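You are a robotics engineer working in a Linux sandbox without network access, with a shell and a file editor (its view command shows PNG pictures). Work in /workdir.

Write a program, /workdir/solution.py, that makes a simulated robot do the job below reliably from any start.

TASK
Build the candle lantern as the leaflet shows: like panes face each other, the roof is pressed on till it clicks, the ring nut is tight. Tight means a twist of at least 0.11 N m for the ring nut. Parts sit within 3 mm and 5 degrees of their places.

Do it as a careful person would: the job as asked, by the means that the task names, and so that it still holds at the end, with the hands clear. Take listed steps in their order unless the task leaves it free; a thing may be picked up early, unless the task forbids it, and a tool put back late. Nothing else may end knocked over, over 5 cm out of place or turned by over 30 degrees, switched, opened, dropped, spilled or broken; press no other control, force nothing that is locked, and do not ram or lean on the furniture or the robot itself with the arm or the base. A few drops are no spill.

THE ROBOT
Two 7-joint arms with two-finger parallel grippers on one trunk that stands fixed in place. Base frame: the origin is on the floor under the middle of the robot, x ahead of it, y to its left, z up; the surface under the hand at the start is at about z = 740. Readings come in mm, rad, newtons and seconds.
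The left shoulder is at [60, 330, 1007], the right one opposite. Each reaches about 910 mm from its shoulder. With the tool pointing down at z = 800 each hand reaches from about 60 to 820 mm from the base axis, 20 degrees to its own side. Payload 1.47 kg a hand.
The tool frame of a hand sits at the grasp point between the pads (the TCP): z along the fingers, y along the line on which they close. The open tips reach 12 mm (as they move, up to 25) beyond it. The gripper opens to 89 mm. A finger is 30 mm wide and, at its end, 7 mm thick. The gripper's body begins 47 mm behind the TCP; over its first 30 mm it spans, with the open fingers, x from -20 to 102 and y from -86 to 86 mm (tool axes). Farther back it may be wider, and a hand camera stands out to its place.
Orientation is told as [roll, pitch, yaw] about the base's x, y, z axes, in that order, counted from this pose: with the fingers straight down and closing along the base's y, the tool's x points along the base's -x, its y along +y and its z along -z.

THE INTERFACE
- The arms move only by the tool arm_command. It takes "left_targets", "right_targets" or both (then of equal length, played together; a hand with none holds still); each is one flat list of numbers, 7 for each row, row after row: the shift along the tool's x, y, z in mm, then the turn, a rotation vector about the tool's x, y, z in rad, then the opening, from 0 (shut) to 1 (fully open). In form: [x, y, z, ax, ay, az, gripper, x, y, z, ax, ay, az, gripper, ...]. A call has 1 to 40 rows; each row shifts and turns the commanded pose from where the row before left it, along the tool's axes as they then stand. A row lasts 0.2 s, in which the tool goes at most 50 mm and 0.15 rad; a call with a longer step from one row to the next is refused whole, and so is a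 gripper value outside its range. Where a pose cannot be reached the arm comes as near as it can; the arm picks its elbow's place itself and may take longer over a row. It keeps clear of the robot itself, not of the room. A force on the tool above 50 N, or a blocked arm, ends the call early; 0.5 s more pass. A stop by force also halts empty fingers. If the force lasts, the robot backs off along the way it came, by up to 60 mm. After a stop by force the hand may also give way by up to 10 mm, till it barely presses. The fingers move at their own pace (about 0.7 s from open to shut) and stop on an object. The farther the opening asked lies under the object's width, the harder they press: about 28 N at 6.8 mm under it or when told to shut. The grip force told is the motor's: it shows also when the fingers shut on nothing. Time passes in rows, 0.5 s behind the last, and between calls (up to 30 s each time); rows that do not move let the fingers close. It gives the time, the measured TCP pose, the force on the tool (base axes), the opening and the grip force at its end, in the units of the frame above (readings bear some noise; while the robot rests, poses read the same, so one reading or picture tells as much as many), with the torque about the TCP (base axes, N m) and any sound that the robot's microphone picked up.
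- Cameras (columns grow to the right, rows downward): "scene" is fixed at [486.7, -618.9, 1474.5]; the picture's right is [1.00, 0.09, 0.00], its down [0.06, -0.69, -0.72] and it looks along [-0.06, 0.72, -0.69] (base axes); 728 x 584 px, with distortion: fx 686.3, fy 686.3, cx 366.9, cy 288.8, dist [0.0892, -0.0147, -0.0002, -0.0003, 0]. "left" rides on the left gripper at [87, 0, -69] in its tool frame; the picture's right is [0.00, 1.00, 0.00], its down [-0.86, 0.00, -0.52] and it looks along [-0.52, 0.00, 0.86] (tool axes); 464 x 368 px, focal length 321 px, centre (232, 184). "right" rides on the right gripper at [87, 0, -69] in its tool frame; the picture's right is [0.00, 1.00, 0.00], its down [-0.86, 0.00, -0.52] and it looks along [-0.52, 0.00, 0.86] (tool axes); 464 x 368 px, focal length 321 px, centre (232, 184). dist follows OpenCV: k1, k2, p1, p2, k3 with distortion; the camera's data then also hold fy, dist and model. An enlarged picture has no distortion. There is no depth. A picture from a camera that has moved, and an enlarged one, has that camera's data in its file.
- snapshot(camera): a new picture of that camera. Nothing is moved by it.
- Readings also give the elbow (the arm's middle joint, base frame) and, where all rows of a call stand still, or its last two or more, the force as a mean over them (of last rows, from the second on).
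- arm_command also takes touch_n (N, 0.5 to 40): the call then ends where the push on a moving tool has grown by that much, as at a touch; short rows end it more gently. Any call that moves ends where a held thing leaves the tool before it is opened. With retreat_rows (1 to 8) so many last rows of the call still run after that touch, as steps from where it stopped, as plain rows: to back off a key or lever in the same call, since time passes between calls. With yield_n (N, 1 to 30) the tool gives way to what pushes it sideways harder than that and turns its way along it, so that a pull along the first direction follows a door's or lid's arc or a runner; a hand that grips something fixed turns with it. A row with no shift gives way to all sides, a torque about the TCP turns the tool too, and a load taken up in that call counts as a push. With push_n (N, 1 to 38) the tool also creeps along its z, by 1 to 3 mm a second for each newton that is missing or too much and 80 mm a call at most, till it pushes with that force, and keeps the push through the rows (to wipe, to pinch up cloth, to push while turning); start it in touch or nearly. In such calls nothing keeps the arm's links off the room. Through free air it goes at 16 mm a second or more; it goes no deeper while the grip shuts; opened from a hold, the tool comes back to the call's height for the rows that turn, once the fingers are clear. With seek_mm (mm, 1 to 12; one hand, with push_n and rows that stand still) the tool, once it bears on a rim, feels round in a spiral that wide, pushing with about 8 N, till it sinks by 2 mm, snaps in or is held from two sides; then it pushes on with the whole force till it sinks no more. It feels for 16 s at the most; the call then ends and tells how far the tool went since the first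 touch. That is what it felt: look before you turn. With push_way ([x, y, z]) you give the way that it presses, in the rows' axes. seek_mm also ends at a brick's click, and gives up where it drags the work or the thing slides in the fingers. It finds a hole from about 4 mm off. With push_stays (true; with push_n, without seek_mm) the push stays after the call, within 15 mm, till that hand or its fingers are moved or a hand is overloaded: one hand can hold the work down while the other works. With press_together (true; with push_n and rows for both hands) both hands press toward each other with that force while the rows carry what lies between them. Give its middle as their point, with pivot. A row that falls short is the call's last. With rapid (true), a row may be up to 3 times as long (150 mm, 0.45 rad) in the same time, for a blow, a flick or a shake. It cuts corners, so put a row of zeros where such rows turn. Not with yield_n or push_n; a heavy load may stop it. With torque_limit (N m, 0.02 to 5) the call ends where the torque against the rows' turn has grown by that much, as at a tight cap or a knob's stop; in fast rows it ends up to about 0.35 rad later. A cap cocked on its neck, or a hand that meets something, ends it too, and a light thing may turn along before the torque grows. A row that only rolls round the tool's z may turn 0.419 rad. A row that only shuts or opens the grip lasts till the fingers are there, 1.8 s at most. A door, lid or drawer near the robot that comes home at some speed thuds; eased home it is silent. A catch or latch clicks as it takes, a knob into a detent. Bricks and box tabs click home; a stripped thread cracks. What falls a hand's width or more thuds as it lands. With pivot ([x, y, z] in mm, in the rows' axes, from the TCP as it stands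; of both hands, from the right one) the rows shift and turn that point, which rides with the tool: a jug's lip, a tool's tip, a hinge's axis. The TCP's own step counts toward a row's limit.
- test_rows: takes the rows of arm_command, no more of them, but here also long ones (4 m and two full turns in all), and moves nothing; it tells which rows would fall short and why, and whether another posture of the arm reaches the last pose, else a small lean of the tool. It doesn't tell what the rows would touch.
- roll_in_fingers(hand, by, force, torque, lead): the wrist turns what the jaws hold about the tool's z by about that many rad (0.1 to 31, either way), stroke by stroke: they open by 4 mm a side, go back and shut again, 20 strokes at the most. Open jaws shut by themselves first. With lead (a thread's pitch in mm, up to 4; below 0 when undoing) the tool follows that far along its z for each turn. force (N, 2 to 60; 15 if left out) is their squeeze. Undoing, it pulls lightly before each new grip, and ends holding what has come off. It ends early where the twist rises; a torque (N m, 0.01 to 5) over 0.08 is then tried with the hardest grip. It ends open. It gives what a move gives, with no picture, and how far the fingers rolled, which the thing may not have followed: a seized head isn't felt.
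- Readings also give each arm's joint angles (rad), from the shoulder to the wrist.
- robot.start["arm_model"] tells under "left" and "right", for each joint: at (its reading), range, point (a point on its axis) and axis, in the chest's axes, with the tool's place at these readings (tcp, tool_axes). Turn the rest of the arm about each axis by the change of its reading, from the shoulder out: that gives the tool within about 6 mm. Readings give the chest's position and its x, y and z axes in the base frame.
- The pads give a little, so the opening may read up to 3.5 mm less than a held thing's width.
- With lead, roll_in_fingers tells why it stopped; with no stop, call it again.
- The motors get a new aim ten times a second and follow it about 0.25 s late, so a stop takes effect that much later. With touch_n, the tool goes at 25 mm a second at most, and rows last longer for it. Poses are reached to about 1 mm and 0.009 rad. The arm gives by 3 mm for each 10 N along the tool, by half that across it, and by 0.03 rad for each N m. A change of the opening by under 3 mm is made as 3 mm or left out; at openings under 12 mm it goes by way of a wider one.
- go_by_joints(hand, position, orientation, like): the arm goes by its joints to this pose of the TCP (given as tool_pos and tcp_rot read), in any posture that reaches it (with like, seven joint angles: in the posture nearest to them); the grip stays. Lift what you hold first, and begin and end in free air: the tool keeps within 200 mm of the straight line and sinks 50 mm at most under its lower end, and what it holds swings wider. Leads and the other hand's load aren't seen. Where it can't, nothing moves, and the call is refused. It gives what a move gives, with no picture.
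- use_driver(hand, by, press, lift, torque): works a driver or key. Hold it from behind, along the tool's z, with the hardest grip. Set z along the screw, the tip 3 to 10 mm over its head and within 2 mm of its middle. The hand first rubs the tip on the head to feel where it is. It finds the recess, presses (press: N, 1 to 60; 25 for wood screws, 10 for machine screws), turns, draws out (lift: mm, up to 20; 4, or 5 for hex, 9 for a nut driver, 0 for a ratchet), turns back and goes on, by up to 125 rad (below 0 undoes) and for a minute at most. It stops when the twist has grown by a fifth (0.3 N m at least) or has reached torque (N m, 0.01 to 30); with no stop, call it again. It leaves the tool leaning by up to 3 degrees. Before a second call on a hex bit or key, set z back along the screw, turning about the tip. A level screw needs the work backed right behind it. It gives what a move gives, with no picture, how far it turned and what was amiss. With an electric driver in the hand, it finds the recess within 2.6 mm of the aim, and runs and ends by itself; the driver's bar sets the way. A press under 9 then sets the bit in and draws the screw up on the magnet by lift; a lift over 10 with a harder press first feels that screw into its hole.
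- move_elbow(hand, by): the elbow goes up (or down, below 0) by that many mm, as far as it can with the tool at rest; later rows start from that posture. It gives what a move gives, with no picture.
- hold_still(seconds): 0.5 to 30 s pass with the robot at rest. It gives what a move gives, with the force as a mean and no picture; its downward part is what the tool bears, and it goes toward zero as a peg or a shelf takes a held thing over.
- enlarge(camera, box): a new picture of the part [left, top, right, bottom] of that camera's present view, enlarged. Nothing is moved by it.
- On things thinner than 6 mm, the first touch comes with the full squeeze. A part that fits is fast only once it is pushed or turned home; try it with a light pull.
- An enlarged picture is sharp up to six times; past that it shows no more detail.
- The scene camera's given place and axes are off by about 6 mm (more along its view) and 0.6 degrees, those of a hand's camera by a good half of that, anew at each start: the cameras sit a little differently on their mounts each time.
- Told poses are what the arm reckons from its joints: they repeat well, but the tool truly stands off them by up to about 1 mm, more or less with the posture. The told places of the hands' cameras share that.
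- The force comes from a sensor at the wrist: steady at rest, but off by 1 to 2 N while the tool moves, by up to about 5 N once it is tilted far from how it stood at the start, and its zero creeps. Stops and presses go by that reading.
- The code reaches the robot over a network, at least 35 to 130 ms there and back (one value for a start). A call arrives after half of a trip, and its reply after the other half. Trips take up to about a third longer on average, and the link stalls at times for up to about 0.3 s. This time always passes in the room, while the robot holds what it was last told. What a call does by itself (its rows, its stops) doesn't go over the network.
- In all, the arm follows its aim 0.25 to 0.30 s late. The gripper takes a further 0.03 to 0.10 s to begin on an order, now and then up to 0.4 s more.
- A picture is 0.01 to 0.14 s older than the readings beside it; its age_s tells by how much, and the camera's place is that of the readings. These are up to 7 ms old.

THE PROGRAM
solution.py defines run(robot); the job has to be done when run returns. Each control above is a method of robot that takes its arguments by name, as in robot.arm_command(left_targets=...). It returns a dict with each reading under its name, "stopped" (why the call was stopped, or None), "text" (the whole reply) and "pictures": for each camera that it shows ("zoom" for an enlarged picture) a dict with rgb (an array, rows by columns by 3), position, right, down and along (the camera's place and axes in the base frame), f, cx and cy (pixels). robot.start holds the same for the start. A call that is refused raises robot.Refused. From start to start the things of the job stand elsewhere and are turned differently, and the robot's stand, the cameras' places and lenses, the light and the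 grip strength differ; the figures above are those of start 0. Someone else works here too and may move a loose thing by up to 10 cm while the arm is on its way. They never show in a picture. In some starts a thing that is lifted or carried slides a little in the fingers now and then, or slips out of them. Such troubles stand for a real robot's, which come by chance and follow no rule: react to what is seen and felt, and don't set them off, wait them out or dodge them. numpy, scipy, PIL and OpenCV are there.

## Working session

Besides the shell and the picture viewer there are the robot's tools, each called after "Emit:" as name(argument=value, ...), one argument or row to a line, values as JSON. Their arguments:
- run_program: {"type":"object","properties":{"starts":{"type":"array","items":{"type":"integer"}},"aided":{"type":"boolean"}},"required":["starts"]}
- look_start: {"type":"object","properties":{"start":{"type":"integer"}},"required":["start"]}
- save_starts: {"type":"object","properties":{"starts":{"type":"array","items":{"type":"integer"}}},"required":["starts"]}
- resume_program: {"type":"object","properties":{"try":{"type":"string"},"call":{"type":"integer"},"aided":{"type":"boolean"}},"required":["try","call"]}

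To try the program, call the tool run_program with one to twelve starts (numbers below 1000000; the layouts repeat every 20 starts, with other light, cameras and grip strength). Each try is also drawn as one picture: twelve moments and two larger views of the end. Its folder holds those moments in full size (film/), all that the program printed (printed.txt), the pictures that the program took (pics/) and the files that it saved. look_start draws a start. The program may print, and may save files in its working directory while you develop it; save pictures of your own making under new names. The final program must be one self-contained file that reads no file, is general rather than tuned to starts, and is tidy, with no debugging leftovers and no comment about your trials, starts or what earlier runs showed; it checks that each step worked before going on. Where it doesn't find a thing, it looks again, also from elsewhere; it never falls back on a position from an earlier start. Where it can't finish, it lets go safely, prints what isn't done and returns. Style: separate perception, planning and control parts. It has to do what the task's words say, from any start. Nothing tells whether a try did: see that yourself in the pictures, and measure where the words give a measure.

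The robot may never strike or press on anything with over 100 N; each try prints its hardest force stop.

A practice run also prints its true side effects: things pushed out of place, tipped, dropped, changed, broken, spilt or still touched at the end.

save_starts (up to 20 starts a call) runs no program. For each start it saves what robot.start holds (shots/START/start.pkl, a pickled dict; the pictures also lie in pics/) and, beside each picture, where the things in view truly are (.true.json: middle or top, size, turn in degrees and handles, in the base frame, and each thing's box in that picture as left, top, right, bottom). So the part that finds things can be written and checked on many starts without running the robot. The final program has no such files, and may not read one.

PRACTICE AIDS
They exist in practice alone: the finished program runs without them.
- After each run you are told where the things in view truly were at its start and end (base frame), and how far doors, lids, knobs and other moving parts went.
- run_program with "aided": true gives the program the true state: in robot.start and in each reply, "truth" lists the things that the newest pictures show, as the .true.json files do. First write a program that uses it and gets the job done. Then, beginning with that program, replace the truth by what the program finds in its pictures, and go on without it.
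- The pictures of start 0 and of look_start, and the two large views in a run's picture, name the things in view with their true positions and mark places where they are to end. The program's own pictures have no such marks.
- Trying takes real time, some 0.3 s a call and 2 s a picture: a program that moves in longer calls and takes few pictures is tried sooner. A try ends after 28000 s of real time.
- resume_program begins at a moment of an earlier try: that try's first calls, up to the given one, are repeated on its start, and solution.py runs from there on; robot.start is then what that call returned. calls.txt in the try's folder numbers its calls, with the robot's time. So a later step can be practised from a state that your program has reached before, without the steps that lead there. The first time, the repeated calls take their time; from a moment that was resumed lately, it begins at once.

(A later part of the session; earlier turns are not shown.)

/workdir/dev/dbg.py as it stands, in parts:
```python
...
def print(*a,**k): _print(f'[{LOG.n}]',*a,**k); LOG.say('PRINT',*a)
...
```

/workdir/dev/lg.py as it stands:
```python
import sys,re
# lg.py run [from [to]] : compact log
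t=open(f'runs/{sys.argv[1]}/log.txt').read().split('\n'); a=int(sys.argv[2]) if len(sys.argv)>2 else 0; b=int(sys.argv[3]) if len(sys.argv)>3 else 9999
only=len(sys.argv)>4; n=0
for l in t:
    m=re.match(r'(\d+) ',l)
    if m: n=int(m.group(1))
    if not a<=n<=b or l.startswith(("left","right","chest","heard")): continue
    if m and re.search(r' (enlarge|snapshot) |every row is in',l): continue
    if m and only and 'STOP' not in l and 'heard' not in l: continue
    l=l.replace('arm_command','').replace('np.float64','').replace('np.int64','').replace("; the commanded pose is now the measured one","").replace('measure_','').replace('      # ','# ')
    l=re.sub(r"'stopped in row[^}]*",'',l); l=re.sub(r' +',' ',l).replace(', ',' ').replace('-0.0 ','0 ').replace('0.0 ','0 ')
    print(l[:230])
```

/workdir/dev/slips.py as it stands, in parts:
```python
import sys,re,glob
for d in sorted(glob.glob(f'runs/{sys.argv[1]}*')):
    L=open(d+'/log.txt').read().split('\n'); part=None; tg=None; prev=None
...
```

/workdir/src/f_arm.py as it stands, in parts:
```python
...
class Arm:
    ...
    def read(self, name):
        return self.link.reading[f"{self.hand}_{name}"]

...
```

```bash
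cd /workdir && python3 dev/lg.py 045_start1008 255 352 | cut -c1-200
```

```text
255 390.4 Lx2 [535.3 98.6 955.2] [0 0.002 -2.485] F[-2.3 -0.2 8.1] T[-0.05 0.14 -0.03] w5.9/27.4 q[0.4 0.1 0 1.1]
256 399.1 {'torque_limit': 0.06} Lx28 [550 105.3 954.6] [-0.005 0 0.667] F[5.2 2.5 6.9] T[-0.01 -0.02 0.0] w5.9/27.3 q[0.1 0.4 -0.1 -2.0]
257 400.1 Lx2 [549.9 105.3 954.7] [-0.004 0.002 0.661] F[4.3 1.3 3.0] T[-0.01 -0.1 0.01] w5.9/27.4 q[0.1 0.4 -0.1 -2.0]
258 401.2 Lx2 [550.3 105.2 954.6] [-0.002 0.003 0.66] F[3.0 1.6 1.8] T[-0.02 -0.06 -0.01] w5.9/27.1 q[0.1 0.4 -0.1 -2.0]
259 402.2 Lx2 [550.4 105.3 954.5] [0 0.005 0.658] F[2.6 1.6 2.3] T[-0.05 -0.01 -0.01] w5.9/26.9 q[0.1 0.4 -0.1 -2.0]
260 403.3 Lx2 [550.4 105.3 954.5] [0 0.005 0.658] F[3.1 1.2 1.0] T[-0.04 -0.03 -0.01] w5.9/26.9 q[0.1 0.4 -0.1 -2.0]
261 404.4 Lx2 [550.5 105.2 954.5] [0.002 0.007 0.658] F[0.7 2.6 1.2] T[-0.02 -0.01 -0.02] w5.9/27.3 q[0.1 0.4 -0.1 -2.0]
262 405.8 Lx2 [550.4 104.2 955.5] [0.002 0.007 0.658] F[0.3 0.2 0.6] T[-0.03 0.05 -0.03] w45.8/0.1 q[0.1 0.4 -0.1 -2.0]
263 411.3 Lx24 [532.3 96.5 955.3] [0.007 0.002 -2.486] F[0.2 0.3 0.7] T[-0.05 0.05 -0.02] w45.8/0.1 q[0.4 0.1 0 1.1]
264 412.8 Lx2 [533.0 95.0 955.7] [0.007 0.004 -2.489] F[2.4 -2.1 0.5] T[-0.02 0.07 -0.07] w5.9/27.1 q[0.4 0.1 0 1.1]
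265 414.0 Lx3 [533.7 94.8 955.4] [0.009 0.004 -2.489] F[2.4 -2.8 3.3] T[0.02 0.14 -0.05] w5.9/26.7 q[0.4 0.1 0 1.1]
266 415.1 Lx2 [534.2 94.7 955.3] [0.009 0.002 -2.489] F[2.4 -2.4 4.6] T[0 0.21 -0.07] w5.9/27.3 q[0.4 0.1 0 1.1]
267 416.1 Lx2 [534.1 94.8 955.3] [0.01 0.002 -2.489] F[2.7 -2.1 5.9] T[-0.03 0.23 -0.07] w5.9/27.3 q[0.4 0.1 0 1.1]
268 417.2 Lx2 [534.2 94.8 955.3] [0.012 0.002 -2.489] F[2.6 -2.0 7.3] T[-0.01 0.25 -0.08] w5.9/27.1 q[0.4 0.1 0 1.1]
269 423.9 {'torque_limit': 0.06} Lx28 [553.9 107.1 954.4] [-0.005 0.003 0.66] F[4.1 3.3 7.6] T[-0.04 0.12 0.0] w5.9/27.0 q[0.1 0.4 -0.1 -2.0]
270 424.9 Lx2 [553.7 107.1 954.4] [-0.005 0.003 0.66] F[4.2 2.2 3.5] T[-0.03 -0.01 0.0] w5.9/27.4 q[0.1 0.4 -0.1 -2.0]
271 426.0 Lx2 [553.7 107.1 954.4] [-0.003 0.005 0.658] F[3.6 0.9 0.9] T[-0.04 -0.06 0.01] w5.9/27.1 q[0.1 0.4 -0.1 -2.0]
272 427.1 Lx2 [553.9 107.0 954.3] [-0.002 0.005 0.658] F[2.7 1.3 1.2] T[-0.04 -0.04 0.0] w5.9/26.9 q[0.1 0.4 -0.1 -2.0]
273 428.1 Lx2 [553.9 107.0 954.4] [-0.002 0.005 0.658] F[2.7 1.4 1.3] T[-0.02 -0.05 0.0] w5.9/27.6 q[0.1 0.3 -0.1 -2.0]
274 429.2 Lx2 [554.0 107.1 954.3] [0 0.007 0.656] F[0.9 0.4 0.6] T[-0.03 -0.05 0.0] w5.9/27.5 q[0.1 0.3 -0.1 -2.0]
275 430.7 Lx2 [553.8 106.8 954.0] [0 0.007 0.656] F[0.2 0.4 0.6] T[-0.06 0.04 -0.01] w45.8/0.1 q[0.1 0.3 -0.1 -2.0]
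276 436.1 Lx24 [529.3 94.8 953.8] [0 0.005 -2.485] F[0.3 0.3 0.7] T[-0.05 0.06 -0.01] w45.8/0 q[0.4 0.1 0 1.1]
277 437.6 Lx2 [529.5 93.4 953.9] [0.002 0.005 -2.489] F[2.2 -2.1 0.6] T[-0.04 0.08 -0.07] w5.9/27.4 q[0.4 0.1 0 1.1]
278 438.8 Lx3 [529.7 93.2 953.8] [0 0.007 -2.489] F[0.3 -1.4 3.3] T[0 0.14 -0.05] w5.9/27.3 q[0.4 0.1 0 1.1]
279 439.9 Lx2 [529.6 93.3 953.8] [0.003 0.007 -2.489] F[1.6 -2.6 4.1] T[0.02 0.15 -0.08] w5.9/27.1 q[0.4 0.1 0 1.1]
280 441.0 Lx2 [529.6 93.3 953.8] [0.003 0.007 -2.489] F[1.2 -2.4 5.5] T[0.01 0.16 -0.07] w5.9/26.9 q[0.4 0.1 0 1.1]
281 442.0 Lx2 [529.7 93.2 953.7] [0.003 0.007 -2.489] F[0.5 -2.0 7.1] T[0.02 0.18 -0.07] w5.9/26.8 q[0.4 0.1 0 1.1]
282 449.9 {'torque_limit': 0.06} Lx28 [557.7 109.6 953.1] [-0.003 0.007 0.661] F[5.0 4.1 7.8] T[-0.06 0.14 0.0] w5.9/27.4 q[0.1 0.3 -0.1 -2.0]
283 450.9 Lx2 [557.2 109.5 953.2] [-0.003 0.007 0.66] F[4.5 1.5 2.2] T[-0.02 -0.04 0.02] w5.9/26.9 q[0.1 0.3 -0.1 -2.0]
284 452.0 Lx2 [557.5 109.4 953.1] [0 0.009 0.658] F[2.1 2.4 3.2] T[-0.01 0.02 -0.01] w5.9/27.1 q[0.1 0.3 -0.1 -2.0]
285 453.1 Lx2 [557.5 109.5 953.1] [0 0.009 0.656] F[3.2 1.2 0.5] T[-0.01 -0.04 0.0] w5.9/26.7 q[0.1 0.3 -0.1 -2.0]
286 454.1 Lx2 [557.5 109.5 953.1] [0 0.011 0.656] F[3.1 1.3 0.5] T[-0.02 -0.04 0.0] w5.9/26.5 q[0.1 0.3 -0.1 -2.0]
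287 455.2 Lx2 [557.6 109.5 953.0] [0.002 0.012 0.654] F[1.1 0.9 0.6] T[-0.03 0 -0.02] w5.9/26.9 q[0.1 0.3 -0.1 -2.0]
288 456.6 Lx2 [557.7 109.4 953.1] [0.002 0.012 0.654] F[0.4 0.2 0.6] T[-0.03 0.07 -0.01] w45.8/0 q[0.1 0.3 -0.1 -2.0]
289 462.1 Lx24 [526.3 92.4 953.4] [0.005 0.014 -2.484] F[0.7 0 0.5] T[0 0.11 -0.02] w45.8/0.1 q[0.4 0.1 0 1.2]
290 463.6 Lx2 [526.2 90.7 953.3] [0.005 0.014 -2.487] F[2.1 -2.7 0.6] T[0.03 0.08 -0.09] w6.3/27.7 q[0.4 0.1 0 1.2]
291 464.8 Lx3 [526.6 90.6 953.1] [0.007 0.014 -2.489] F[1.3 -2.6 2.6] T[0.06 0.13 -0.09] w6.3/27.6 q[0.4 0.1 0 1.2]
292 466.1 Lx3 [526.6 90.2 953.2] [0.007 0.014 -2.487] F[-1.0 -1.7 6.1] T[0.04 0.14 -0.05] w6.3/27.3 q[0.4 0.1 0 1.2]
293 473.2 {'torque_limit': 0.06} Lx28 [561.4 110.4 952.6] [-0.007 0.011 0.667] F[4.8 1.2 4.8] T[-0.03 0.02 0.02] w5.9/27.5 q[0.1 0.4 -0.1 -2.0]
294 474.2 Lx2 [561.0 110.5 952.7] [-0.009 0.009 0.662] F[4.0 0.4 2.8] T[-0.01 0.08 0.03] w5.9/27.0 q[0.1 0.4 -0.1 -2.0]
295 475.3 Lx2 [561.6 110.3 952.5] [-0.005 0.01 0.66] F[3.2 0 1.2] T[0 0.08 0.04] w5.9/27.1 q[0.1 0.4 -0.1 -2.0]
296 476.4 Lx2 [561.6 110.2 952.5] [-0.005 0.01 0.658] F[2.9 1.1 2.3] T[0 0.1 0.01] w5.9/27.3 q[0.1 0.4 -0.1 -2.0]
297 477.4 Lx2 [561.7 110.1 952.5] [-0.003 0.01 0.656] F[1.0 2.2 1.2] T[0.04 0.06 -0.02] w5.9/27.4 q[0.1 0.4 -0.1 -2.0]
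298 479.3 Lx2 [561.7 110.1 952.5] [-0.003 0.012 0.656] F[0.8 0.5 0.4] T[0.03 0.04 -0.02] w5.9/27.1 q[0.1 0.4 -0.1 -2.0]
299 481.5 Lx2 [561.0 109.7 953.3] [-0.003 0.012 0.656] F[0.1 -0.2 0.1] T[0.03 0.02 -0.02] w45.8/0.1 q[0.1 0.4 -0.1 -2.0]
300 487.0 Lx24 [520.8 92.1 953.3] [-0.007 0.016 -2.487] F[0.3 0.3 0.6] T[-0.03 0.05 -0.02] w45.8/0 q[0.4 0.1 0 1.2]
301 488.4 Lx2 [520.3 89.7 953.5] [0.002 0.014 -2.489] F[-0.1 -2.7 0.5] T[-0.17 -0.02 -0.1] w6.3/27.7 q[0.4 0.1 0 1.2]
302 489.7 Lx3 [520.4 89.3 953.5] [0.002 0.014 -2.487] F[-3.0 -2.6 5.0] T[-0.11 0.02 -0.05] w6.3/27.5 q[0.4 0.1 0 1.2]
303 490.8 Lx2 [520.4 89.2 953.4] [0.004 0.016 -2.487] F[-3.7 -2.1 6.5] T[-0.09 0.02 -0.04] w6.3/27.7 q[0.4 0.1 0 1.2]
304 497.1 {'torque_limit': 0.06} Lx28 [556.4 122.0 952.5] [-0.007 0.007 1.194] F[0.6 0.2 0.7] T[0.01 0.08 -0.01] w5.9/26.7 q[0.1 0.3 -0.1 -1.5] STOP stopped in row 23 (left hand): the torque grew by t
305 498.4 Lx3 [556.5 122.0 952.4] [-0.011 0.007 1.192] F[-1.4 1.4 5.5] T[-0.02 0.18 -0.06] w5.9/27.1 q[0.1 0.3 -0.1 -1.5]
306 499.7 Lx3 [556.8 122.0 952.4] [-0.012 0.009 1.19] F[-3.2 2.4 10.1] T[-0.05 0.24 -0.13] w5.9/26.7 q[0.1 0.3 -0.1 -1.5]
307 500.9 Lx3 [557.3 121.6 952.3] [-0.018 0.009 1.19] F[-3.0 3.0 13.7] T[-0.12 0.26 -0.12] w5.9/27.5 q[0.1 0.3 -0.1 -1.5]
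308 502.2 Lx3 [558.0 121.4 951.9] [-0.019 0.009 1.19] F[-3.6 3.1 16.3] T[-0.11 0.25 -0.13] w5.9/26.6 q[0.1 0.3 -0.1 -1.5]
309 503.2 Lx2 [558.0 121.4 951.9] [-0.019 0.011 1.19] F[-2.9 3.1 16.5] T[-0.12 0.27 -0.12] w5.9/27.5 q[0.1 0.3 -0.1 -1.5]
310 504.3 Lx2 [558.2 121.3 951.8] [-0.021 0.011 1.19] F[-3.0 3.3 17.6] T[-0.14 0.27 -0.12] w5.9/26.6 q[0.1 0.3 -0.1 -1.5]
311 505.4 Lx2 [558.6 121.1 951.4] [-0.023 0.011 1.192] F[-2.7 3.3 18.1] T[-0.17 0.25 -0.12] w5.9/26.4 q[0.1 0.3 -0.1 -1.5]
312 506.6 Lx3 [559.6 120.8 951.2] [-0.026 0.009 1.166] F[-2.2 3.2 18.4] T[-0.18 0.27 -0.1] w5.9/26.6 q[0.1 0.3 -0.1 -1.5]
313 507.9 Lx3 [559.9 120.2 950.9] [-0.025 0.008 1.134] F[-0.8 2.7 17.0] T[-0.12 0.2 -0.06] w5.9/27.2 q[0.1 0.3 -0.1 -1.6]
314 509.2 Lx3 [560.7 119.9 950.8] [-0.026 0.007 1.105] F[-0.7 2.9 17.3] T[-0.17 0.21 -0.06] w5.9/26.8 q[0.1 0.3 -0.1 -1.6]
315 510.4 Lx3 [561.4 120 950.8] [-0.023 0.005 1.079] F[-0.8 2.9 17.3] T[-0.17 0.2 -0.07] w5.9/27.0 q[0.1 0.3 -0.1 -1.6]
316 511.7 Lx3 [562.0 119.4 950.8] [-0.024 0.004 1.047] F[0.3 3.2 17.1] T[-0.15 0.21 -0.05] w5.9/27.3 q[0.1 0.3 -0.1 -1.6]
317 512.9 Lx3 [562.4 119.0 950.6] [-0.025 0.009 1.017] F[0 3.5 16.9] T[-0.15 0.24 -0.07] w5.9/27.0 q[0.1 0.3 -0.1 -1.7]
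318 514.2 Lx3 [563.3 118.3 950.5] [-0.023 0.005 0.986] F[-0.4 3.4 16.8] T[-0.14 0.24 -0.07] w5.9/26.8 q[0.1 0.3 -0.1 -1.7]
319 515.5 Lx3 [563.9 117.8 950.5] [-0.017 0.005 0.956] F[0.3 2.9 16.5] T[-0.11 0.24 -0.06] w5.9/27.6 q[0.1 0.3 -0.1 -1.7]
320 516.7 Lx3 [564.8 117.4 950.4] [-0.018 0.005 0.925] F[-0.1 3.2 16.9] T[-0.12 0.22 -0.06] w5.9/27.4 q[0.1 0.3 -0.1 -1.8]
321 518.0 Lx3 [565.2 117.1 950.2] [-0.021 0.009 0.897] F[1.9 3.1 16.1] T[-0.16 0.21 -0.02] w5.9/26.6 q[0.1 0.3 -0.1 -1.8]
322 519.2 Lx3 [565.7 116.6 950.3] [-0.021 0.005 0.867] F[1.8 2.7 16.3] T[-0.13 0.21 -0.02] w5.9/26.8 q[0.1 0.3 -0.1 -1.8]
323 520.5 Lx3 [566.1 116.0 950.2] [-0.019 0 0.834] F[1.5 3.0 16.9] T[-0.12 0.2 -0.04] w5.9/27.1 q[0.1 0.3 -0.1 -1.8]
324 521.8 Lx3 [566.5 115.6 950.1] [-0.021 0.002 0.808] F[2.3 3.6 15.5] T[-0.1 0.19 -0.04] w5.9/27.4 q[0.1 0.3 -0.1 -1.9]
325 523.0 Lx3 [567.1 115.0 950.0] [-0.021 0.004 0.777] F[2.7 3.6 15.2] T[-0.12 0.22 -0.03] w5.9/27.1 q[0.1 0.4 -0.1 -1.9]
326 524.3 Lx3 [567.6 114.5 949.9] [-0.021 0.004 0.745] F[2.5 3.6 15.4] T[-0.08 0.25 -0.05] w5.9/27.0 q[0.1 0.4 -0.1 -1.9]
327 525.5 Lx3 [568.0 114.1 949.9] [-0.021 -0.001 0.721] F[2.8 3.2 14.9] T[-0.11 0.2 -0.02] w5.9/27.1 q[0.1 0.4 -0.1 -1.9]
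328 526.8 Lx3 [568.4 113.2 949.8] [-0.019 0 0.686] F[2.8 3.6 14.7] T[-0.14 0.2 -0.03] w5.9/26.9 q[0.1 0.4 -0.1 -2.0]
329 528.1 Lx3 [568.7 112.7 949.8] [-0.021 0.003 0.656] F[4.4 3.5 14.0] T[-0.08 0.17 -0.01] w5.9/27.1 q[0.1 0.4 -0.1 -2.0]
330 529.3 Lx3 [569.2 112.0 949.7] [-0.014 0 0.628] F[4.5 3.8 14.3] T[-0.1 0.19 -0.03] w5.9/26.5 q[0.1 0.4 -0.1 -2.0]
331 530.6 Lx3 [569.7 111.5 949.9] [-0.016 -0.002 0.595] F[4.5 3.7 14.5] T[-0.1 0.16 0.0] w5.6/27.3 q[0.1 0.4 -0.1 -2.1]
332 531.9 Lx3 [570 110.9 949.7] [-0.016 -0.002 0.566] F[5.0 3.4 14.4] T[-0.11 0.21 -0.01] w5.6/26.3 q[0.1 0.4 -0.1 -2.1]
333 533.1 Lx3 [570.2 110.3 949.5] [-0.018 0.003 0.538] F[5.2 3.9 14.8] T[-0.06 0.23 -0.03] w5.6/26.9 q[0.1 0.4 -0.1 -2.1]
334 534.4 Lx3 [570.7 109.7 949.3] [-0.016 0.002 0.506] F[4.9 2.8 14.4] T[-0.07 0.18 -0.01] w5.6/26.8 q[0.1 0.4 -0.1 -2.1]
335 535.6 Lx3 [570.7 108.9 949.4] [-0.019 -0.003 0.478] F[5.1 3.2 14.7] T[-0.05 0.19 -0.02] w5.6/27.1 q[0.1 0.4 -0.1 -2.2]
336 536.9 Lx3 [571.0 108.4 949.3] [-0.018 0.002 0.452] F[5.0 3.5 14.4] T[-0.05 0.2 -0.02] w5.6/27.0 q[0.1 0.4 -0.1 -2.2]
337 538.2 Lx3 [571.5 107.6 949.4] [-0.016 -0.002 0.422] F[4.9 3.9 14.5] T[-0.08 0.2 -0.04] w5.6/26.8 q[0.1 0.4 -0.1 -2.2]
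338 539.4 Lx3 [571.5 107.2 949.4] [-0.017 -0.003 0.393] F[6.7 4.0 14.4] T[-0.08 0.21 -0.02] w5.6/26.4 q[0.1 0.4 -0.1 -2.3]
339 540.7 Lx3 [571.7 106.1 949.2] [-0.017 0 0.358] F[6.7 3.7 14.0] T[-0.05 0.18 -0.02] w5.6/27.0 q[0.1 0.4 -0.1 -2.3]
340 541.9 Lx3 [571.8 105.3 949.3] [-0.014 -0.005 0.328] F[6.5 3.8 13.9] T[-0.04 0.2 -0.03] w5.6/26.9 q[0.1 0.4 -0.1 -2.3]
341 543.2 Lx3 [570.9 105.4 949.2] [-0.01 0 0.326] F[5.1 0.6 4.6] T[-0.04 0.05 0.02] w5.6/26.7 q[0.1 0.4 -0.1 -2.3]
342 544.3 Lx2 [570.9 105.3 949.2] [-0.007 0.002 0.326] F[4.0 0.5 2.1] T[-0.03 -0.01 0.01] w5.6/26.7 q[0.1 0.4 -0.1 -2.3]
343 545.3 Lx2 [570.9 105.3 949.2] [-0.007 0.002 0.326] F[4.0 0.4 2.3] T[0 0.01 0.0] w5.6/26.9 q[0.1 0.4 -0.1 -2.3]
344 546.4 Lx2 [571.0 105.2 949.1] [-0.005 0.003 0.324] F[2.7 1.1 2.0] T[0 0.04 -0.01] w5.6/26.8 q[0.1 0.4 -0.1 -2.3]
345 547.5 Lx2 [571.1 105.2 949.1] [-0.005 0.007 0.323] F[1.1 0.3 0.8] T[0 0.04 0.0] w5.6/26.8 q[0.1 0.4 -0.1 -2.3]
# STEP tighten -0.03
346 548.9 Lx2 [571.1 105.2 949.1] [-0.005 0.007 0.323] F[0.5 0.2 0.4] T[-0.01 0.09 -0.02] w45.8/0 q[0.1 0.4 -0.1 -2.3]
347 554.4 Lx24 [511.9 96.9 949.2] [-0.005 0.005 -2.817] F[0.4 0.3 0.8] T[-0.04 0.07 -0.01] w45.8/0.1 q[0.3 0.2 0 0.8]
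348 555.8 Lx2 [512.1 96.9 949.5] [-0.005 0.005 -2.817] F[0.5 0.3 0.7] T[-0.03 0.1 -0.01] w0.0/22.6 q[0.3 0.2 0 0.8]
# PRINT Looking again as the fingers did not close on the nut's ring.
349 556.9 Lx2 [512.1 96.9 949.5] [-0.005 0.005 -2.817] F[0.5 0.3 0.8] T[-0.03 0.09 -0.01] w0.0/22.8 q[0.3 0.2 0 0.8]
350 558.0 Rx2 [339.8 -460 1020.3] [-0.002 0.25 -0.704] F[-0.5 0.3 0.6] T[-0.02 -0.09 -0.02] w37.4/0.1 q[-0.1 -0.3 0 -2.8]
351 559.2 Lx2 [512.1 96.9 949.5] [-0.005 0.005 -2.817] F[0.6 0.3 0.8] T[-0.03 0.1 0.0] w14.7/0 q[0.3 0.2 0 0.8]
352 560.7 Lx4 [511.8 96.7 998.9] [-0.005 0.005 -2.817] F[0.6 0.5 0.4] T[-0.06 0.1 -0.01] w14.7/0.1 q[0.3 0.2 0 0.8]
```

```bash
cd /workdir && grep -n "===== nut" runs/045_start1008/log.txt | head -2; python3 dev/lg.py 045_start1008 185 254 | cut -c1-170
```

```text
273:      # ===== nut cpu 6
473:      # ===== nut cpu 11
# fit thing copper q0.98 n197 d[-0.24 -0.14 0.25] r[ 0. -0. -0.] at[376.23 104.36 740.25] yaw-0.0
# fit thing copper q0.98 n197 d[-0.91 0.5 0.25] r[0. 0. 0.] at[376.23 104.36 740.25] yaw0.0
186 267.6 Lx2 [376.4 104.2 843.4] [0 -0.003 0.527] F[0.2 0.3 0.5] T[-0.03 0.05 -0.01] w72.1/0 q[0.6 0 0 -2.0]
187 271.6 {'touch_n': 5.0} Lx17 [376.8 104.3 764.0] [0 -0.003 0.527] F[0.1 0.1 0.7] T[-0.02 0.01 0.0] w72.1/0.1 q[0.6 0 0 -2.0]
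188 273.6 Lx2 [376.6 104.5 763.6] [0 -0.003 0.527] F[0.1 0 0.7] T[-0.01 0.01 -0.01] w54.2/16.6 q[0.6 0 0 -2.0]
189 276.3 Lx8 [376.0 105.0 961.0] [0 -0.003 0.527] F[0.1 0.2 0.0] T[-0.02 0.02 -0.01] w54.2/16.6 q[0.6 0.1 0 -2.0]
190 278.2 go_by_joints Lx0 [544.4 155.6 964.7] [-0.004 -0.002 1.553] F[0 0.3 0.4] T[-0.04 0.01 -0.01] w54.2/16.2 q[0.4 0 0 -1.2]
# fit in_hand copper q0.99 n145 d[-0.28 0. -0.76] r[0. 0.34 0. ] at[544.5 155.24 941.71] yaw88.9
# HELD cowl est d[-0.2 0. -0.8] r[0. 0.3 0. ] | true d[-0.9 -0.5 -0. ] tilt 0 yaw -14
# fit stud brass q1.00 n75 d[-0.06 0.05 0. ] r[ 0. -0. -0.] at[541.86 99.89 739.8 ] yaw-1.1
193 280 Lx4 [541.8 99.8 951.5] [-0.004 -0.002 1.552] F[0 0.3 0.1] T[-0.03 0.02 -0.01] w54.2/16.4 q[0.4 0 0 -1.1]
194 284.7 {'touch_n': 4.0} Lx20 [542.0 99.8 933.0] [-0.004 -0.002 1.552] F[0.1 0.3 0.4] T[-0.04 0.02 -0.02] w54.2/16.7 q[0.4 0 0 -1.1]
195 285.7 {'touch_n': 8.0} Lx2 [542.1 99.8 926.9] [-0.004 -0.002 1.552] F[0.1 0.5 0.2] T[-0.08 0.01 -0.01] w54.2/17.4 q[0.4 0 0 -1.1]
196 288.8 {'touch_n': 5.0} Lx21 [542.1 99.8 919.7] [-0.004 -0.002 1.552] F[0.2 0.3 1.0] T[-0.04 0.02 -0.01] w54.2/16.5 q[0.4 0 0 -1.1] STOP stopped in row 12 (left hand):
# STEP lower cowl True excess 0.9 xy [-0.4 -0.3] load [ 0.2 0. 0.9 -0.01 0. 0. ]
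# STEP settle cowl True excess 0.9 xy load [ 0.2 0. 0.9 -0.01 0. 0. ]
197 290.2 Lx2 [542.0 99.8 919.7] [-0.004 -0.002 1.552] F[0.1 0.4 0.5] T[-0.06 0.01 -0.01] w69.6/0 q[0.4 0 0 -1.1]
# ===== nut cpu 6
198 291.8 Lx3 [542.2 99.8 954.8] [-0.004 -0.002 1.552] F[0 -0.1 0.4] T[0.02 0.02 -0.02] w69.6/0 q[0.4 0 0 -1.1]
199 294.5 go_by_joints Lx0 [340.1 460.2 1020.4] [-0.004 0.246 0.698] F[-0.3 0 0.2] T[0.03 -0.04 -0.01] w69.6/0.1 q[-0.1 -0.3 0 -2.8]
# PLAN nut right>left wound 0.2/5.1 room 32/60
203 296.5 go_by_joints Rx0 [435.8 -28.3 887.2] [-0.007 0.002 0.523] F[-0.1 0 0.0] T[0.01 -0.03 0.0] w59.1/0 q[0.4 0.2 -0.1 -3.0]
204 298.6 Rx3 [435.7 -28.7 847.3] [-0.005 -0.002 0.522] F[0 -0.1 0.1] T[0.02 0 -0.01] w55.3/0 q[0.4 0.2 -0.1 -2.9]
# fit thing brass q0.98 n242 d[ 0.04 0.5 -1.52] r[ 0. -0. -0.55] at[432.96 -30.47 752.08] yaw-60.5
# fit thing brass q0.98 n242 d[-0.58 0.92 -1.51] r[ 0. -0. -0.54] at[432.96 -30.47 752.09] yaw-60.5
206 299.8 Rx2 [436.7 -29.1 845.3] [-0.005 -0.002 0.513] F[-0.1 0.1 0.1] T[-0.03 -0.02 -0.01] w38.1/0.1 q[0.4 0.2 -0.1 -2.9]
207 303.7 {'touch_n': 5.0} Rx16 [436.6 -28.8 765.5] [-0.005 -0.002 0.513] F[-0.1 0.2 0.3] T[-0.03 -0.03 -0.01] w38.1/0 q[0.5 0.2 -0.2 -2.9]
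208 305.5 Rx2 [436.6 -28.0 765.3] [-0.005 0 0.513] F[-0.3 0.1 0.1] T[-0.02 -0.02 -0.01] w22.0/28.1 q[0.5 0.2 -0.2 -2.9]
209 307.6 Rx7 [435.8 -28.4 919.9] [0 0 0.513] F[-0.3 0.3 -0.5] T[-0.05 -0.07 -0.02] w22.0/26.8 q[0.4 0.3 0 -3.0]
210 310.2 go_by_joints Rx0 [399.7 -0.2 989.7] [-0.004 0.916 -1.571] F[-0.2 0.8 -0.1] T[-0.11 0 -0.05] w21.7/27.7 q[1.1 -0.6 1.1 -1.8]
# fit in_hand brass q0.97 n188 d[ 0.19 0.24 -1.28] r[-0. -1.51 0. ] at[399.92 11.84 985.3 ] yaw179.9
# HELD nut est d[-0.3 0.2 -0.6] r[-0. -1.5 0. ] | true d[ 0.7 0.4 -0.7] tilt 55 yaw -4
212 314.2 go_by_joints Lx0 [400.5 104.5 1053.1] [0.942 0 -3.14] F[0.6 -1.3 0.6] T[0.22 0.04 -0.11] w69.6/0 q[0.7 -0.4 0.9 -0.2]
213 315.6 Lx2 [400.4 104.5 1053.1] [0.942 0.002 -3.14] F[0.6 -1.3 0.5] T[0.21 0.03 -0.1] w29.7/0 q[0.7 -0.4 0.9 -0.2]
214 319.3 {'touch_n': 4.0} Lx15 [399.8 47.5 1011.8] [0.94 0 -3.142] F[0.7 -1.2 0.7] T[0.22 0.04 -0.11] w29.7/0 q[0.8 -0.4 1.1 -0.3]
215 320.8 Lx2 [399.9 47.3 1011.7] [0.942 0.005 3.138] F[0.6 -1.9 0.8] T[0.23 -0.1 -0.22] w5.9/26.8 q[0.8 -0.4 1.1 -0.3]
216 322.0 Rx2 [400 -0.1 989.8] [0.002 0.915 -1.569] F[-0.2 0.4 0.5] T[-0.06 -0.01 -0.05] w37.4/0.1 q[1.1 -0.6 1.1 -1.8]
217 323.3 Rx3 [400 -48.1 1026.6] [0.002 0.915 -1.569] F[0 0.3 0.3] T[-0.04 0.01 -0.03] w37.4/0.1 q[1.0 -0.6 0.9 -1.7]
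218 325.4 go_by_joints Rx0 [339.6 -460.6 1020.1] [0.007 0.248 -0.701] F[-0.2 0.2 0.1] T[-0.03 -0.04 -0.02] w37.4/0 q[-0.1 -0.3 0 -2.8]
219 329.1 go_by_joints Lx0 [539.5 45.0 1000.1] [-0.001 0.004 -1.628] F[-0.2 0.1 0.1] T[-0.01 -0.02 -0.01] w5.9/27.7 q[0.6 0 0 2.0]
220 330.1 Lx2 [538.3 44.9 985.0] [-0.002 0.004 -1.63] F[0.3 0.3 -0.1] T[-0.04 0.05 -0.01] w5.9/27.4 q[0.6 0 0 2.0]
# fit in_hand brass q1.00 n33 d[-0.54 0.01 -1.84] r[-0. -0.55 0. ] at[538.24 44.39 942.41] yaw-93.4
# HELD nut est d[-0.8 0. -1.8] r[-0. -0.5 0. ] | true d[-1.3 0.8 -0.6] tilt 0 yaw 0
# fit stud copper q1.00 n237 d[-0.31 0.24 0.96] r[-0. -0. -0.] at[542.11 99.53 896.76] yaw88.9
# fit stud brass q0.90 n30 d[-0.16 0.87 -0. ] r[-0. -0. -0.] at[541.95 100.4 740.76] yaw-1.1
223 331.9 Lx4 [542.1 100.7 971.8] [0 0.012 -1.63] F[0.4 0.2 0.4] T[-0.04 0.06 0.0] w5.9/27.7 q[0.5 -0.1 0 2.0]
224 335.7 {'touch_n': 4.0} Lx20 [541.8 101.4 957.7] [-0.002 0.01 -1.63] F[-1.7 1.8 0.2] T[-0.09 0.04 -0.02] w5.9/27.2 q[0.5 -0.1 0 2.0] STOP stopped in row 16 (left hand)
# STEP lower nut True excess 7.3 xy [-0.8 -0.3] load [-2.1 1.6 -0.2 -0.05 -0.02 -0.02]
225 336.7 Lx2 [541.8 101.3 957.7] [0 0.01 -1.63] F[-1.6 2.7 2.1] T[-0.03 0.09 -0.03] w5.9/27.3 q[0.5 -0.1 0 2.0]
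226 337.8 Lx2 [541.9 101.3 957.7] [0 0.012 -1.63] F[-2.3 3.1 3.5] T[0 0.1 -0.02] w5.9/27.2 q[0.5 -0.1 0 2.0]
227 344.5 Lx30 [541.3 100 957.0] [0 0.009 0.649] F[-2.1 -0.9 4.7] T[-0.14 0.13 -0.01] w5.9/27.4 q[0.1 0.3 -0.1 -2.0]
228 345.5 Lx2 [541.3 100 957.0] [0 0.009 0.649] F[-1.3 -1.1 3.1] T[-0.14 0.1 0.0] w5.9/27.2 q[0.1 0.3 -0.1 -2.0]
229 346.6 Lx2 [541.3 100 957.0] [0 0.009 0.649] F[-0.3 -2.5 -0.1] T[-0.14 0.05 -0.02] w5.9/27.6 q[0.1 0.3 -0.1 -2.0]
230 347.6 Lx2 [541.3 100.3 957.1] [0 0.009 0.649] F[0.2 -2.5 -1.6] T[-0.18 0.03 -0.02] w5.9/27.1 q[0.1 0.3 -0.1 -2.0]
231 348.7 Lx2 [541.6 102.1 957.1] [0.003 0.009 0.655] F[0.1 -0.1 -8.4] T[-0.11 0.09 -0.03] w5.9/27.2 q[0.1 0.3 -0.1 -2.0]
232 349.8 Lx2 [542.2 101.7 956.9] [0.003 0.005 0.655] F[-0.5 2.3 -1.7] T[0.01 0.12 -0.02] w5.9/27.4 q[0.1 0.3 -0.1 -2.0]
233 350.8 Lx2 [542.2 102.0 956.8] [0.002 0.005 0.655] F[-0.9 2.4 0.6] T[-0.01 0.14 -0.03] w5.9/27.2 q[0.1 0.3 -0.1 -2.0]
234 351.9 Lx2 [542.1 102.2 956.8] [0 0.005 0.655] F[2.9 1.0 1.5] T[-0.05 0.1 -0.03] w5.9/27.0 q[0.1 0.3 -0.1 -2.0]
235 352.9 Lx2 [542.2 102.2 956.8] [0 0.007 0.653] F[0.9 -1.4 2.5] T[-0.09 0.08 -0.01] w5.9/27.4 q[0.1 0.3 -0.1 -2.0]
236 354.0 Lx2 [542.4 102.3 957.1] [0 0.007 0.654] F[0.7 -0.7 0.9] T[-0.05 0.04 -0.02] w5.9/27.4 q[0.1 0.3 -0.1 -2.0]
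# STEP catch_thread nut True excess 6.7 xy load [ 0.3 -0.9 0.5 -0.01 -0.02 -0.02]
237 355.5 Lx2 [542.4 102.3 957.1] [0 0.007 0.654] F[0.3 0 0.3] T[0 0.05 -0.01] w45.8/0 q[0.1 0.3 -0.1 -2.0]
238 360.9 Lx24 [540.7 100.2 957.2] [0.002 0.005 -2.487] F[0.2 0.1 0.4] T[0 0.04 -0.01] w45.8/0.1 q[0.4 0.1 0 1.1]
239 362.4 Lx2 [540.4 100.5 957.1] [0 0.005 -2.487] F[-1.3 1.8 0.5] T[-0.02 0.06 -0.01] w5.9/27.1 q[0.4 0.1 0 1.1]
240 363.7 Lx3 [540.7 100.5 957.1] [0 0.004 -2.487] F[-3.7 2.5 3.9] T[0.02 0.16 0.0] w5.9/27.8 q[0.4 0.1 0 1.1]
241 364.7 Lx2 [540.4 100.5 957.1] [0.002 0.005 -2.487] F[-2.8 2.3 4.8] T[0.02 0.15 0.0] w5.9/27.6 q[0.4 0.1 0 1.1]
242 365.8 Lx2 [540.4 100.5 957.1] [0.002 0.005 -2.487] F[-4.2 2.9 8.1] T[0.06 0.21 -0.01] w5.9/27.2 q[0.4 0.1 0 1.1]
243 372.4 {'torque_limit': 0.06} Lx28 [545.2 102.8 957.3] [-0.011 -0.001 0.659] F[4.7 1.3 5.1] T[0.02 -0.05 -0.01] w5.9/27.8 q[0.1 0.3 -0.1 -2.0]
244 373.5 Lx2 [545.7 102.8 957.1] [-0.009 0 0.658] F[3.8 0.4 2.2] T[0 -0.06 -0.01] w5.9/27.5 q[0.1 0.3 -0.1 -2.0]
245 374.6 Lx2 [545.9 103.0 956.9] [-0.009 0 0.658] F[3.5 0.3 1.3] T[0 -0.07 0.0] w5.9/27.9 q[0.1 0.3 -0.1 -2.0]
246 375.6 Lx2 [546.7 102.8 957.0] [-0.005 0.003 0.658] F[3.1 0.4 0.5] T[-0.04 -0.11 -0.01] w5.9/28.0 q[0.1 0.3 -0.1 -2.0]
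247 376.7 Lx2 [547.2 102.9 956.8] [-0.004 0.005 0.658] F[2.9 0.5 1.0] T[-0.02 -0.02 0.0] w5.9/27.2 q[0.1 0.3 -0.1 -2.0]
248 377.8 Lx2 [547.4 102.9 956.7] [-0.003 0.007 0.658] F[2.7 0.4 1.2] T[-0.02 -0.03 -0.01] w5.9/27.3 q[0.1 0.3 -0.1 -2.0]
249 379.0 Lx2 [546.5 102.8 956.0] [0.002 0.01 0.658] F[0.2 0.2 0.6] T[-0.02 0.04 -0.03] w45.8/0 q[0.1 0.3 -0.1 -2.0]
250 384.5 Lx24 [535.3 100 955.4] [-0.004 0.002 -2.483] F[0.4 0.3 0.6] T[-0.03 0.07 -0.02] w45.8/0 q[0.4 0.1 0 1.1]
251 385.9 Lx2 [535.2 98.7 955.2] [-0.002 0.002 -2.487] F[2.5 -1.8 0.5] T[-0.07 -0.02 -0.06] w5.9/27.4 q[0.4 0.1 0 1.1]
252 387.2 Lx3 [535.3 98.6 955.2] [-0.002 0.002 -2.487] F[-0.5 -1.3 3.6] T[-0.03 0.03 -0.04] w5.9/27.6 q[0.4 0.1 0 1.1]
253 388.3 Lx2 [535.3 98.6 955.2] [-0.002 0.002 -2.485] F[-1.1 -0.8 5.1] T[-0.04 0.1 -0.04] w5.9/27.1 q[0.4 0.1 0 1.1]
254 389.3 Lx2 [535.2 98.6 955.2] [0 0.002 -2.485] F[0.5 -1.1 5.9] T[-0.05 0.09 -0.05] w5.9/27.3 q[0.4 0.1 0 1.1]
```

```bash
cd /workdir && cat > dev/nut.py <<'EOF'
import sys,re,glob,numpy as np
# nut.py RUNPREFIX : TCP position at both ends of each nut stroke
for d in sorted(glob.glob(f'runs/{sys.argv[1]}*')):
    t=open(d+'/log.txt').read(); i=t.find('STEP catch_thread')
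    if i<0: continue
    L=t[i:].split('\n'); out=[]; prev=None
    for l in L:
        if 'PRINT' in l: break
        m=re.match(r"(\d+) \S+ arm_command (\{.*?\})? *[LR]x(\d+) \[(.*?)\] \[(.*?)\] F\[(.*?)\]",l)
        if not m: continue
        p=np.array(eval(m.group(4))); F=np.array(eval(m.group(6)))
        if m.group(2) and 'torque' in m.group(2): out.append(f"{np.linalg.norm((p-prev)[:2])/2:.0f}/{np.linalg.norm(F[:2]):.0f}"+('!' if 'STOP' in l else ''))
        prev=p
    print(d[5:],' '.join(out))
EOF
python3 dev/nut.py 045; python3 dev/nut.py 041;  python3 dev/nut.py 038
```

```text
045_start1000 1/1 1/2 1/3 0/1 0/1 1/2 2/3 4/3 4/2 4/3 2/4 4/5 0/1!
045_start1002 0/1 0/2 2/2 3/3 5/3 8/4 2/1! 4/2! 13/6 4/0! 14/7 18/6 11/6 21/6 8/1!
045_start1003 0/3 1/5 1/2 1/3 1/4 0/2 0/3 1/1 1/4 1/5 1/3 1/5 0/0!
045_start1005 1/1 1/6 2/0 3/4 3/3 4/3 6/3 8/3 9/3 9/6 6/4 11/7 1/1!
045_start1008 3/5 8/6 12/5 16/6 20/5 24/1!
045_start1009 1/5 2/5 4/4 7/5 2/0! 7/6 13/6 17/1! 20/0!
045_start1011 1/2 2/2 4/2 4/2 6/1 7/2 8/2 10/2 11/2 0/0! 10/4 2/5 10/6 2/0!
045_start1014 1/5 2/6 3/5 4/4 5/5 5/3 5/5 5/3 5/2 4/6 3/4 4/6 1/1!
045_start1016 2/4 3/6 4/4 4/2 5/2 5/3 5/1 5/4 4/1 2/6 1/3 1/5 0/0!
045_start1018 0/4 0/2 0/2 0/2 1/1 1/2 1/2 1/2 1/1 1/3 0/3 1/5 0/1!
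045_start1019 0/0 0/4 1/2 0/3 1/3 1/3 2/0 2/2 3/3 3/4 2/4 4/5 0/0!
041_start1009 0/5 1/2 1/2 2/4 3/2 5/2 7/3 8/1 9/2 8/4 5/3 0/1! 7/1!
041_start1011 1/3 0/1 0/3 1/3 3/3 4/2 5/2 6/1 8/2 7/6 5/5 8/5 1/1!
041_start1013 1/2 2/1 4/2 5/2 7/2 9/3 11/2 10/4 9/4 7/5 5/3 7/6 1/1!
041_start1014 1/2 1/4 0/3 0/2 1/3 1/4 1/3 1/3 1/3 1/2 0/3 0/3 0/1!
041_start1015 1/2 1/3 1/3 1/3 1/2 1/1 0/1 0/3 1/3 1/6 1/2 1/5 0/1!
041_start1016 1/5 2/5 2/3 2/1 1/3 1/2 1/0 0/1 0/2 0/3 0/4 0/6 0/0!
041_start1017 2/2 3/1 4/2 5/2 6/1 7/2 8/2 8/2 9/0 8/4 5/1 9/5 1/0!
041_start1018 1/2 3/4 5/4 5/3 5/3 6/1 8/3 9/2 10/3 9/6 6/4 0/1! 9/1!
041_start51 0/2 1/2 1/4 2/4 3/6 3/3 4/3 4/4 3/4 3/4 2/1 3/5 0/1!
041_start63 0/2 1/4 1/1 2/2 2/3 2/1 2/4 2/3 2/2 2/4 1/4 1/6 0/1!
038_start1000 0/0 1/3 1/3 1/4 1/1 1/0 0/1 0/1 1/1 1/5 0/4 0/4 0/2!
038_start1001 0/0 0/0 0/1 0/3 0/3 0/0 0/1 1/3 1/3 1/6 0/5 1/5 0/1!
038_start1002 1/2 1/3 1/3 1/2 1/1 1/0 1/0 1/1 1/1 0/4 0/2 3/5 0/1!
038_start1003 1/1 0/0 1/0 1/3 0/1 1/3 1/2 1/0 1/1 0/5 0/5 1/7 1/1!
038_start1004 1/3 0/0 0/1 0/1 0/1 0/3 0/3 1/3 0/1 0/6 0/5 2/6 0/1!
038_start1005 1/0 1/0 1/1 0/0 1/0 0/0 1/1 1/0 1/0 0/4 0/2 0/6 0/1!
038_start1006 1/2 1/1 1/1 1/0 1/0 1/0 1/0 1/0 1/0 1/4 0/3 1/4 0/1!
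038_start1007 2/3 1/3 1/2 0/3 0/2 1/2 1/3 1/2 1/2 1/7 1/6 1/6 0/1!
038_start1008 0/1 0/0 1/0 0/1 1/3 1/2 1/2 1/3 1/3 1/4 1/3 4/6 1/0!
038_start1010 1/1 1/1 1/0 0/0 1/0 0/0 1/1 0/0 1/1 0/6 0/6 0/5 0/0!
038_start1011 1/2 1/3 1/2 1/3 1/1 1/3 0/3 1/3 0/3 2/4 1/6 3/7 0/1!
```

```bash
cd /workdir && ls old/ runs/038_start1000 | head -40; f=$(ls runs/038_start1000/*.py 2>/dev/null | head -1); echo $f; for d in old/src_*; do echo $d; grep -n -A9 "def run_down" $d/g_job.py | head -12; done
```

```text
old/:
src_a
src_b
src_c
src_d
src_e
src_f
src_g
src_h

runs/038_start1000:
calls.txt
film
film.png
fit_0034_001.jpg
fit_0034_002.jpg
fit_0040_003.jpg
fit_0041_004.jpg
fit_0043_005.jpg
fit_0044_006.jpg
fit_0055_007.jpg
fit_0055_008.jpg
fit_0061_009.jpg
fit_0062_010.jpg
fit_0064_011.jpg
fit_0065_012.jpg
fit_0077_013.jpg
fit_0077_014.jpg
fit_0084_015.jpg
fit_0097_016.jpg
fit_0097_017.jpg
fit_0104_018.jpg
fit_0116_019.jpg
fit_0116_020.jpg
fit_0123_021.jpg
fit_0135_022.jpg
fit_0135_023.jpg
fit_0142_024.jpg
fit_0154_025.jpg
fit_0154_026.jpg
runs/038_start1000/solution.py
old/src_a
old/src_b
old/src_c
old/src_d
old/src_e
280:    def run_down(self, arm, angle, axis, near_end):
281-        """Turns the nut on; near the end slowly and bearing down, so that the lantern stays put. Tells whether it got stiff."""
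282-        if not near_end:
283-            return arm.spin(angle, axis, 0.12, self.PITCH, torque_limit=0.06)
284-        arm.press(6.0)
285-        stiff = arm.spin(angle, axis, 0.05, self.PITCH, torque_limit=0.06)
286-        arm.relax(1.5)
287-        return stiff
288-
289-    def tighten(self, arm, axis):
old/src_f
282:    def run_down(self, arm, angle, axis, near_end):
283-        """Turns the nut on, bearing down so that the lantern stays put; slowly near the end. Tells whether it got stiff."""
284-        push, swing = (11.0, 0.05) if near_end else (6.0, 0.12)
285-        arm.press(push)
286-        stiff = arm.spin(angle, axis, swing, self.PITCH, torque_limit=0.06)
287-        arm.relax(1.5)
288-        return stiff
289-
290-    def tighten(self, arm, axis):
291-        """Turns on in small steps while bearing down firmly. Returns the twist reached."""
old/src_g
282:    def run_down(self, arm, angle, axis, near_end):
283-        """Turns the nut on, bearing down so that the lantern stays put; slowly near the end. Tells whether it got stiff."""
284-        push, swing = (11.0, 0.05) if near_end else (6.0, 0.12)
285-        arm.press(push)
286-        stiff = arm.spin(angle, axis, swing, self.PITCH, torque_limit=0.06)
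287-        arm.relax(1.5)
288-        return stiff
289-
290-    def tighten(self, arm, axis):
291-        """Turns on in small steps while bearing down firmly. Returns the twist reached."""
old/src_h
282:    def run_down(self, arm, angle, axis, near_end):
283-        """Turns the nut on, bearing down so that the lantern stays put; slowly near the end. Tells whether it got stiff."""
284-        push, swing = (11.0, 0.05) if near_end else (6.0, 0.12)
285-        arm.press(push)
286-        stiff = arm.spin(angle, axis, swing, self.PITCH, torque_limit=0.06)
287-        arm.relax(1.5)
288-        return stiff
289-
290-    def tighten(self, arm, axis):
291-        """Turns on in small steps while bearing down firmly. Returns the twist reached."""
```

```bash
cd /workdir && python3 dev/lg.py 045_start1002 540 612 x | cut -c1-200; python3 dev/lg.py 045_start1009 425 515 x | cut -c1-200; cat dev/s1.py; ls runs/045_start1002/pics | tail -30 | head -12
```

```text
547 887.9 Lx3 [640.4 40.3 939.9] [0.009 0.016 0.588] F[0.8 0.1 0.0] T[-0.02 0.13 0.01] w0.0/20.9 q[0.1 0.6 -0.4 -1.9] STOP stopped in row 3 (left hand): the held thing left the tool
# PRINT Looking again as the part slipped out of the fingers.
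# fit lantern_in_place dark q0.39 n200 d[-0.6 -3.89 0.13] r[ 0. -0. 0.48] at[616.42 25.17 739.59] yaw68.4
# fit lantern_in_place dark q0.89 n367 d[-0.08 -0.04 0.79] r[ 0. -0. 0.53] at[621.22 18.08 740.79] yaw54.0
# SURVEY [621. 18. 794.] True True []
# ===== nut cpu 14
# PRINT Looking again as the nut is not found.
# fit lantern_in_place dark q0.93 n176 d[-0.79 0.03 1.01] r[ 0. -0. 0.62] at[620.51 18.15 741.01] yaw54.1
# fit lantern_in_place dark q0.91 n368 d[-0.3 -0. 0.87] r[-0. 0. 0.41] at[621. 18.11 740.87] yaw53.8
# SURVEY [621. 18. 794.] True True []
# ===== nut cpu 17
# PRINT Looking again as the nut is not found.
# STEP tighten 0.01
# PRINT Looking again as the fingers did not close on the nut's ring.
# fit lantern_in_place dark q0.38 n236 d[ 3.04 -1.01 -0.16] r[ 0. 0. -3.7] at[473.38 150.98 738.85] yaw-2.9
# fit lantern_in_place dark q0.94 n517 d[ 0.32 0.1 -0.41] r[ 0. -0. 1.4] at[478.9 146.04 739.59] yaw-15.2
# SURVEY [479. 146. 794.] True True [('nut!' 478 146 933)]
# ===== nut cpu 11
# PLAN nut left>left wound 1.7/5.1 room 15/60
# fit thing brass q0.81 n182 d[ 1.28 0.07 -3.57] r[-0. -0. -1.1] at[479.13 146.54 907.43] yaw72.3
# fit thing brass q0.82 n182 d[ 0.85 -1.17 -3.5 ] r[-0. -0. -1.08] at[479.12 146.51 907.5 ] yaw72.4
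# fit in_hand brass q1.00 n38 d[-0.02 0.01 -0.87] r[-0. -0.06 -0. ] at[477.39 90.74 941.57] yaw-91.6
# HELD nut est d[-0. 0. -0.9] r[-0. -0.1 -0. ] | true d[ 0.2 -0.5 -2.5] tilt 0 yaw -0
# fit stud copper q0.27 n230 d[ 0.38 -0.91 -0.38] r[ 0. -0. -0.] at[469.58 141.12 895.62] yaw73.4
# fit stud brass q0.00 n0 d[-0.47 -0.15 0. ] r[ 0. -0. 0.] at[469.11 140.96 739.62] yaw-16.6
# PRINT Looking again as the lantern is not seen where it was.
482 726.3 {'touch_n': 5.0} Lx10 [479.5 147.0 978.1] [0 0.007 1.265] F[-0.3 -0.8 -8.3] T[0 -0.03 0.02] w5.9/27.2 q[0.4 0 0 -1.5] STOP stopped in row 7 (left hand): touch
# fit lantern_in_place dark q0.27 n240 d[ 1.07 0.91 -0.07] r[-0. 0. -2.99] at[479.66 146.85 739.93] yaw-19.6
# fit lantern_in_place dark q0.40 n530 d[2.55 1.96 0.26] r[ 0. -0. -1.86] at[468.41 132.31 740.26] yaw-35.3
# SURVEY [466. 128. 794.] True True []
# ===== nut cpu 15
# PRINT Looking again as the nut is not found.
# offline: replays the surveys of runs
exec(open('/workdir/dev/t3.py').read().split("if __name__")[0])
import re,time
def bench_from(st):
    B=Bench()
    if st['frame'] is not None: B.frame=Thing(KINDS['frame'],st['frame'])
    if st['leaflet']: B.leaflet=(Solid(st['leaflet'][0]),st['leaflet'][1])
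    B.built=[(KINDS[n],p) for n,p in st['built']]; return B
def surveys(run):
    S={d['n']:d for d in shots(run)}; cur=[]; states=sorted(glob.glob(run+'/state*.pk'))
    for l in open(run+'/log.txt'):
        m=re.match(r'(\d+) \S* snapshot',l)
        if m and S[int(m[1])]['reading'][S[int(m[1])]['args']['camera']+'_tool_pos'][2]>1070: cur.append(S[int(m[1])])
        if '# SURVEY' in l and cur:
            prev=[f for f in states if int(f[-7:-3])<cur[0]['n']]
            yield cur,(bench_from(pickle.load(open(prev[-1],'rb'))) if prev else Bench()); cur=[]
_search=search; SC={}
def search(pictures,kind,*a):
    r=_search(pictures,kind,*a); SC[kind.name]=r; return r
_fi=fallen_in
def fallen_in(*a):
    r=_fi(*a); SC['fallen']=r; return r
if __name__=='__main__':
  for run in sorted(r for a in sys.argv[1:] for r in glob.glob(f'runs/{a}*')):
    for ds,B in surveys(run):
        SC.clear(); t0=time.time(); P=[picture_of(run,d) for d in ds]; ok=read_bench(P[:4],B)
        if not ok and len(P)>4: ok=read_bench(P,B) and 'second'
        T=[t for d in ds for t in d['truth'] or []]; errs=[]
        for th in B.loose:
            c=[np.linalg.norm((t['centre']-th.middle)[:2]) for t in T if th.kind.name.split()[0] in t['name']]
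            if c and min(c)>7: errs.append((th.kind.name,round(min(c))))
        def rests(n):
            r=SC.get(n,[]); return '/'.join(f"{max([s for s,a in r if (tilt_of(a)>.8)==l],default=0):.2f}" for l in(False,True))
        print(run[5:],ds[0]['n'],ok,errs,'candle',rests('candle'),'nut',rests('nut'),'fallen',f"{SC['fallen'][1].kind.name} {SC['fallen'][0]:.2f}" if 'fallen' in SC else '-',f'{time.time()-t0:.1f}s')
723_left.json
723_left.png
725_left.json
725_left.png
728_right.json
728_right.png
730_right.json
730_right.png
732_right.json
732_right.png
740_left.json
740_left.png
```

```bash
cd /workdir && python3 dev/s1.py 045_start1002 2>&1 | tail -4; sed -n '/^def support/,/^def /p' src/c_vision.py | head -40; python3 - <<'EOF'
import glob,re,cv2,numpy as np
fs=sorted(glob.glob('/workdir/runs/045_start1002/pics/*.png'))[-10:]
im=[cv2.imread(f) for f in fs]
cv2.imwrite('/workdir/view/a.png',cv2.resize(np.vstack([np.hstack(im[:5]),np.hstack(im[5:])]),None,fx=.7,fy=.7,interpolation=cv2.INTER_AREA))
EOF
```

```text
045_start1002 587 False [] candle 0.00/0.00 nut 0.00/0.00 fallen nut 0.03 2.8s
045_start1002 619 False [] candle 0.00/0.00 nut 0.00/0.00 fallen nut 0.07 2.8s
045_start1002 651 False [] candle 0.00/0.00 nut 0.00/0.00 fallen nut 0.03 2.8s
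045_start1002 683 False [] candle 0.00/0.00 nut 0.00/0.00 fallen nut 0.04 2.7s
def support(views, solid, at):
    """How well a pose explains all (picture, likeness) pairs; less where few of them show it."""
    scores, shares = np.transpose([agreement(*view, solid, at) for view in views])
    return np.average(scores, weights=shares ** 3) * min(1.0, 0.6 + shares.sum() / 2) if shares.max() > 0.45 else 0.0


def poses_on_patch(picture, likeness, patch, kind, rest):
```

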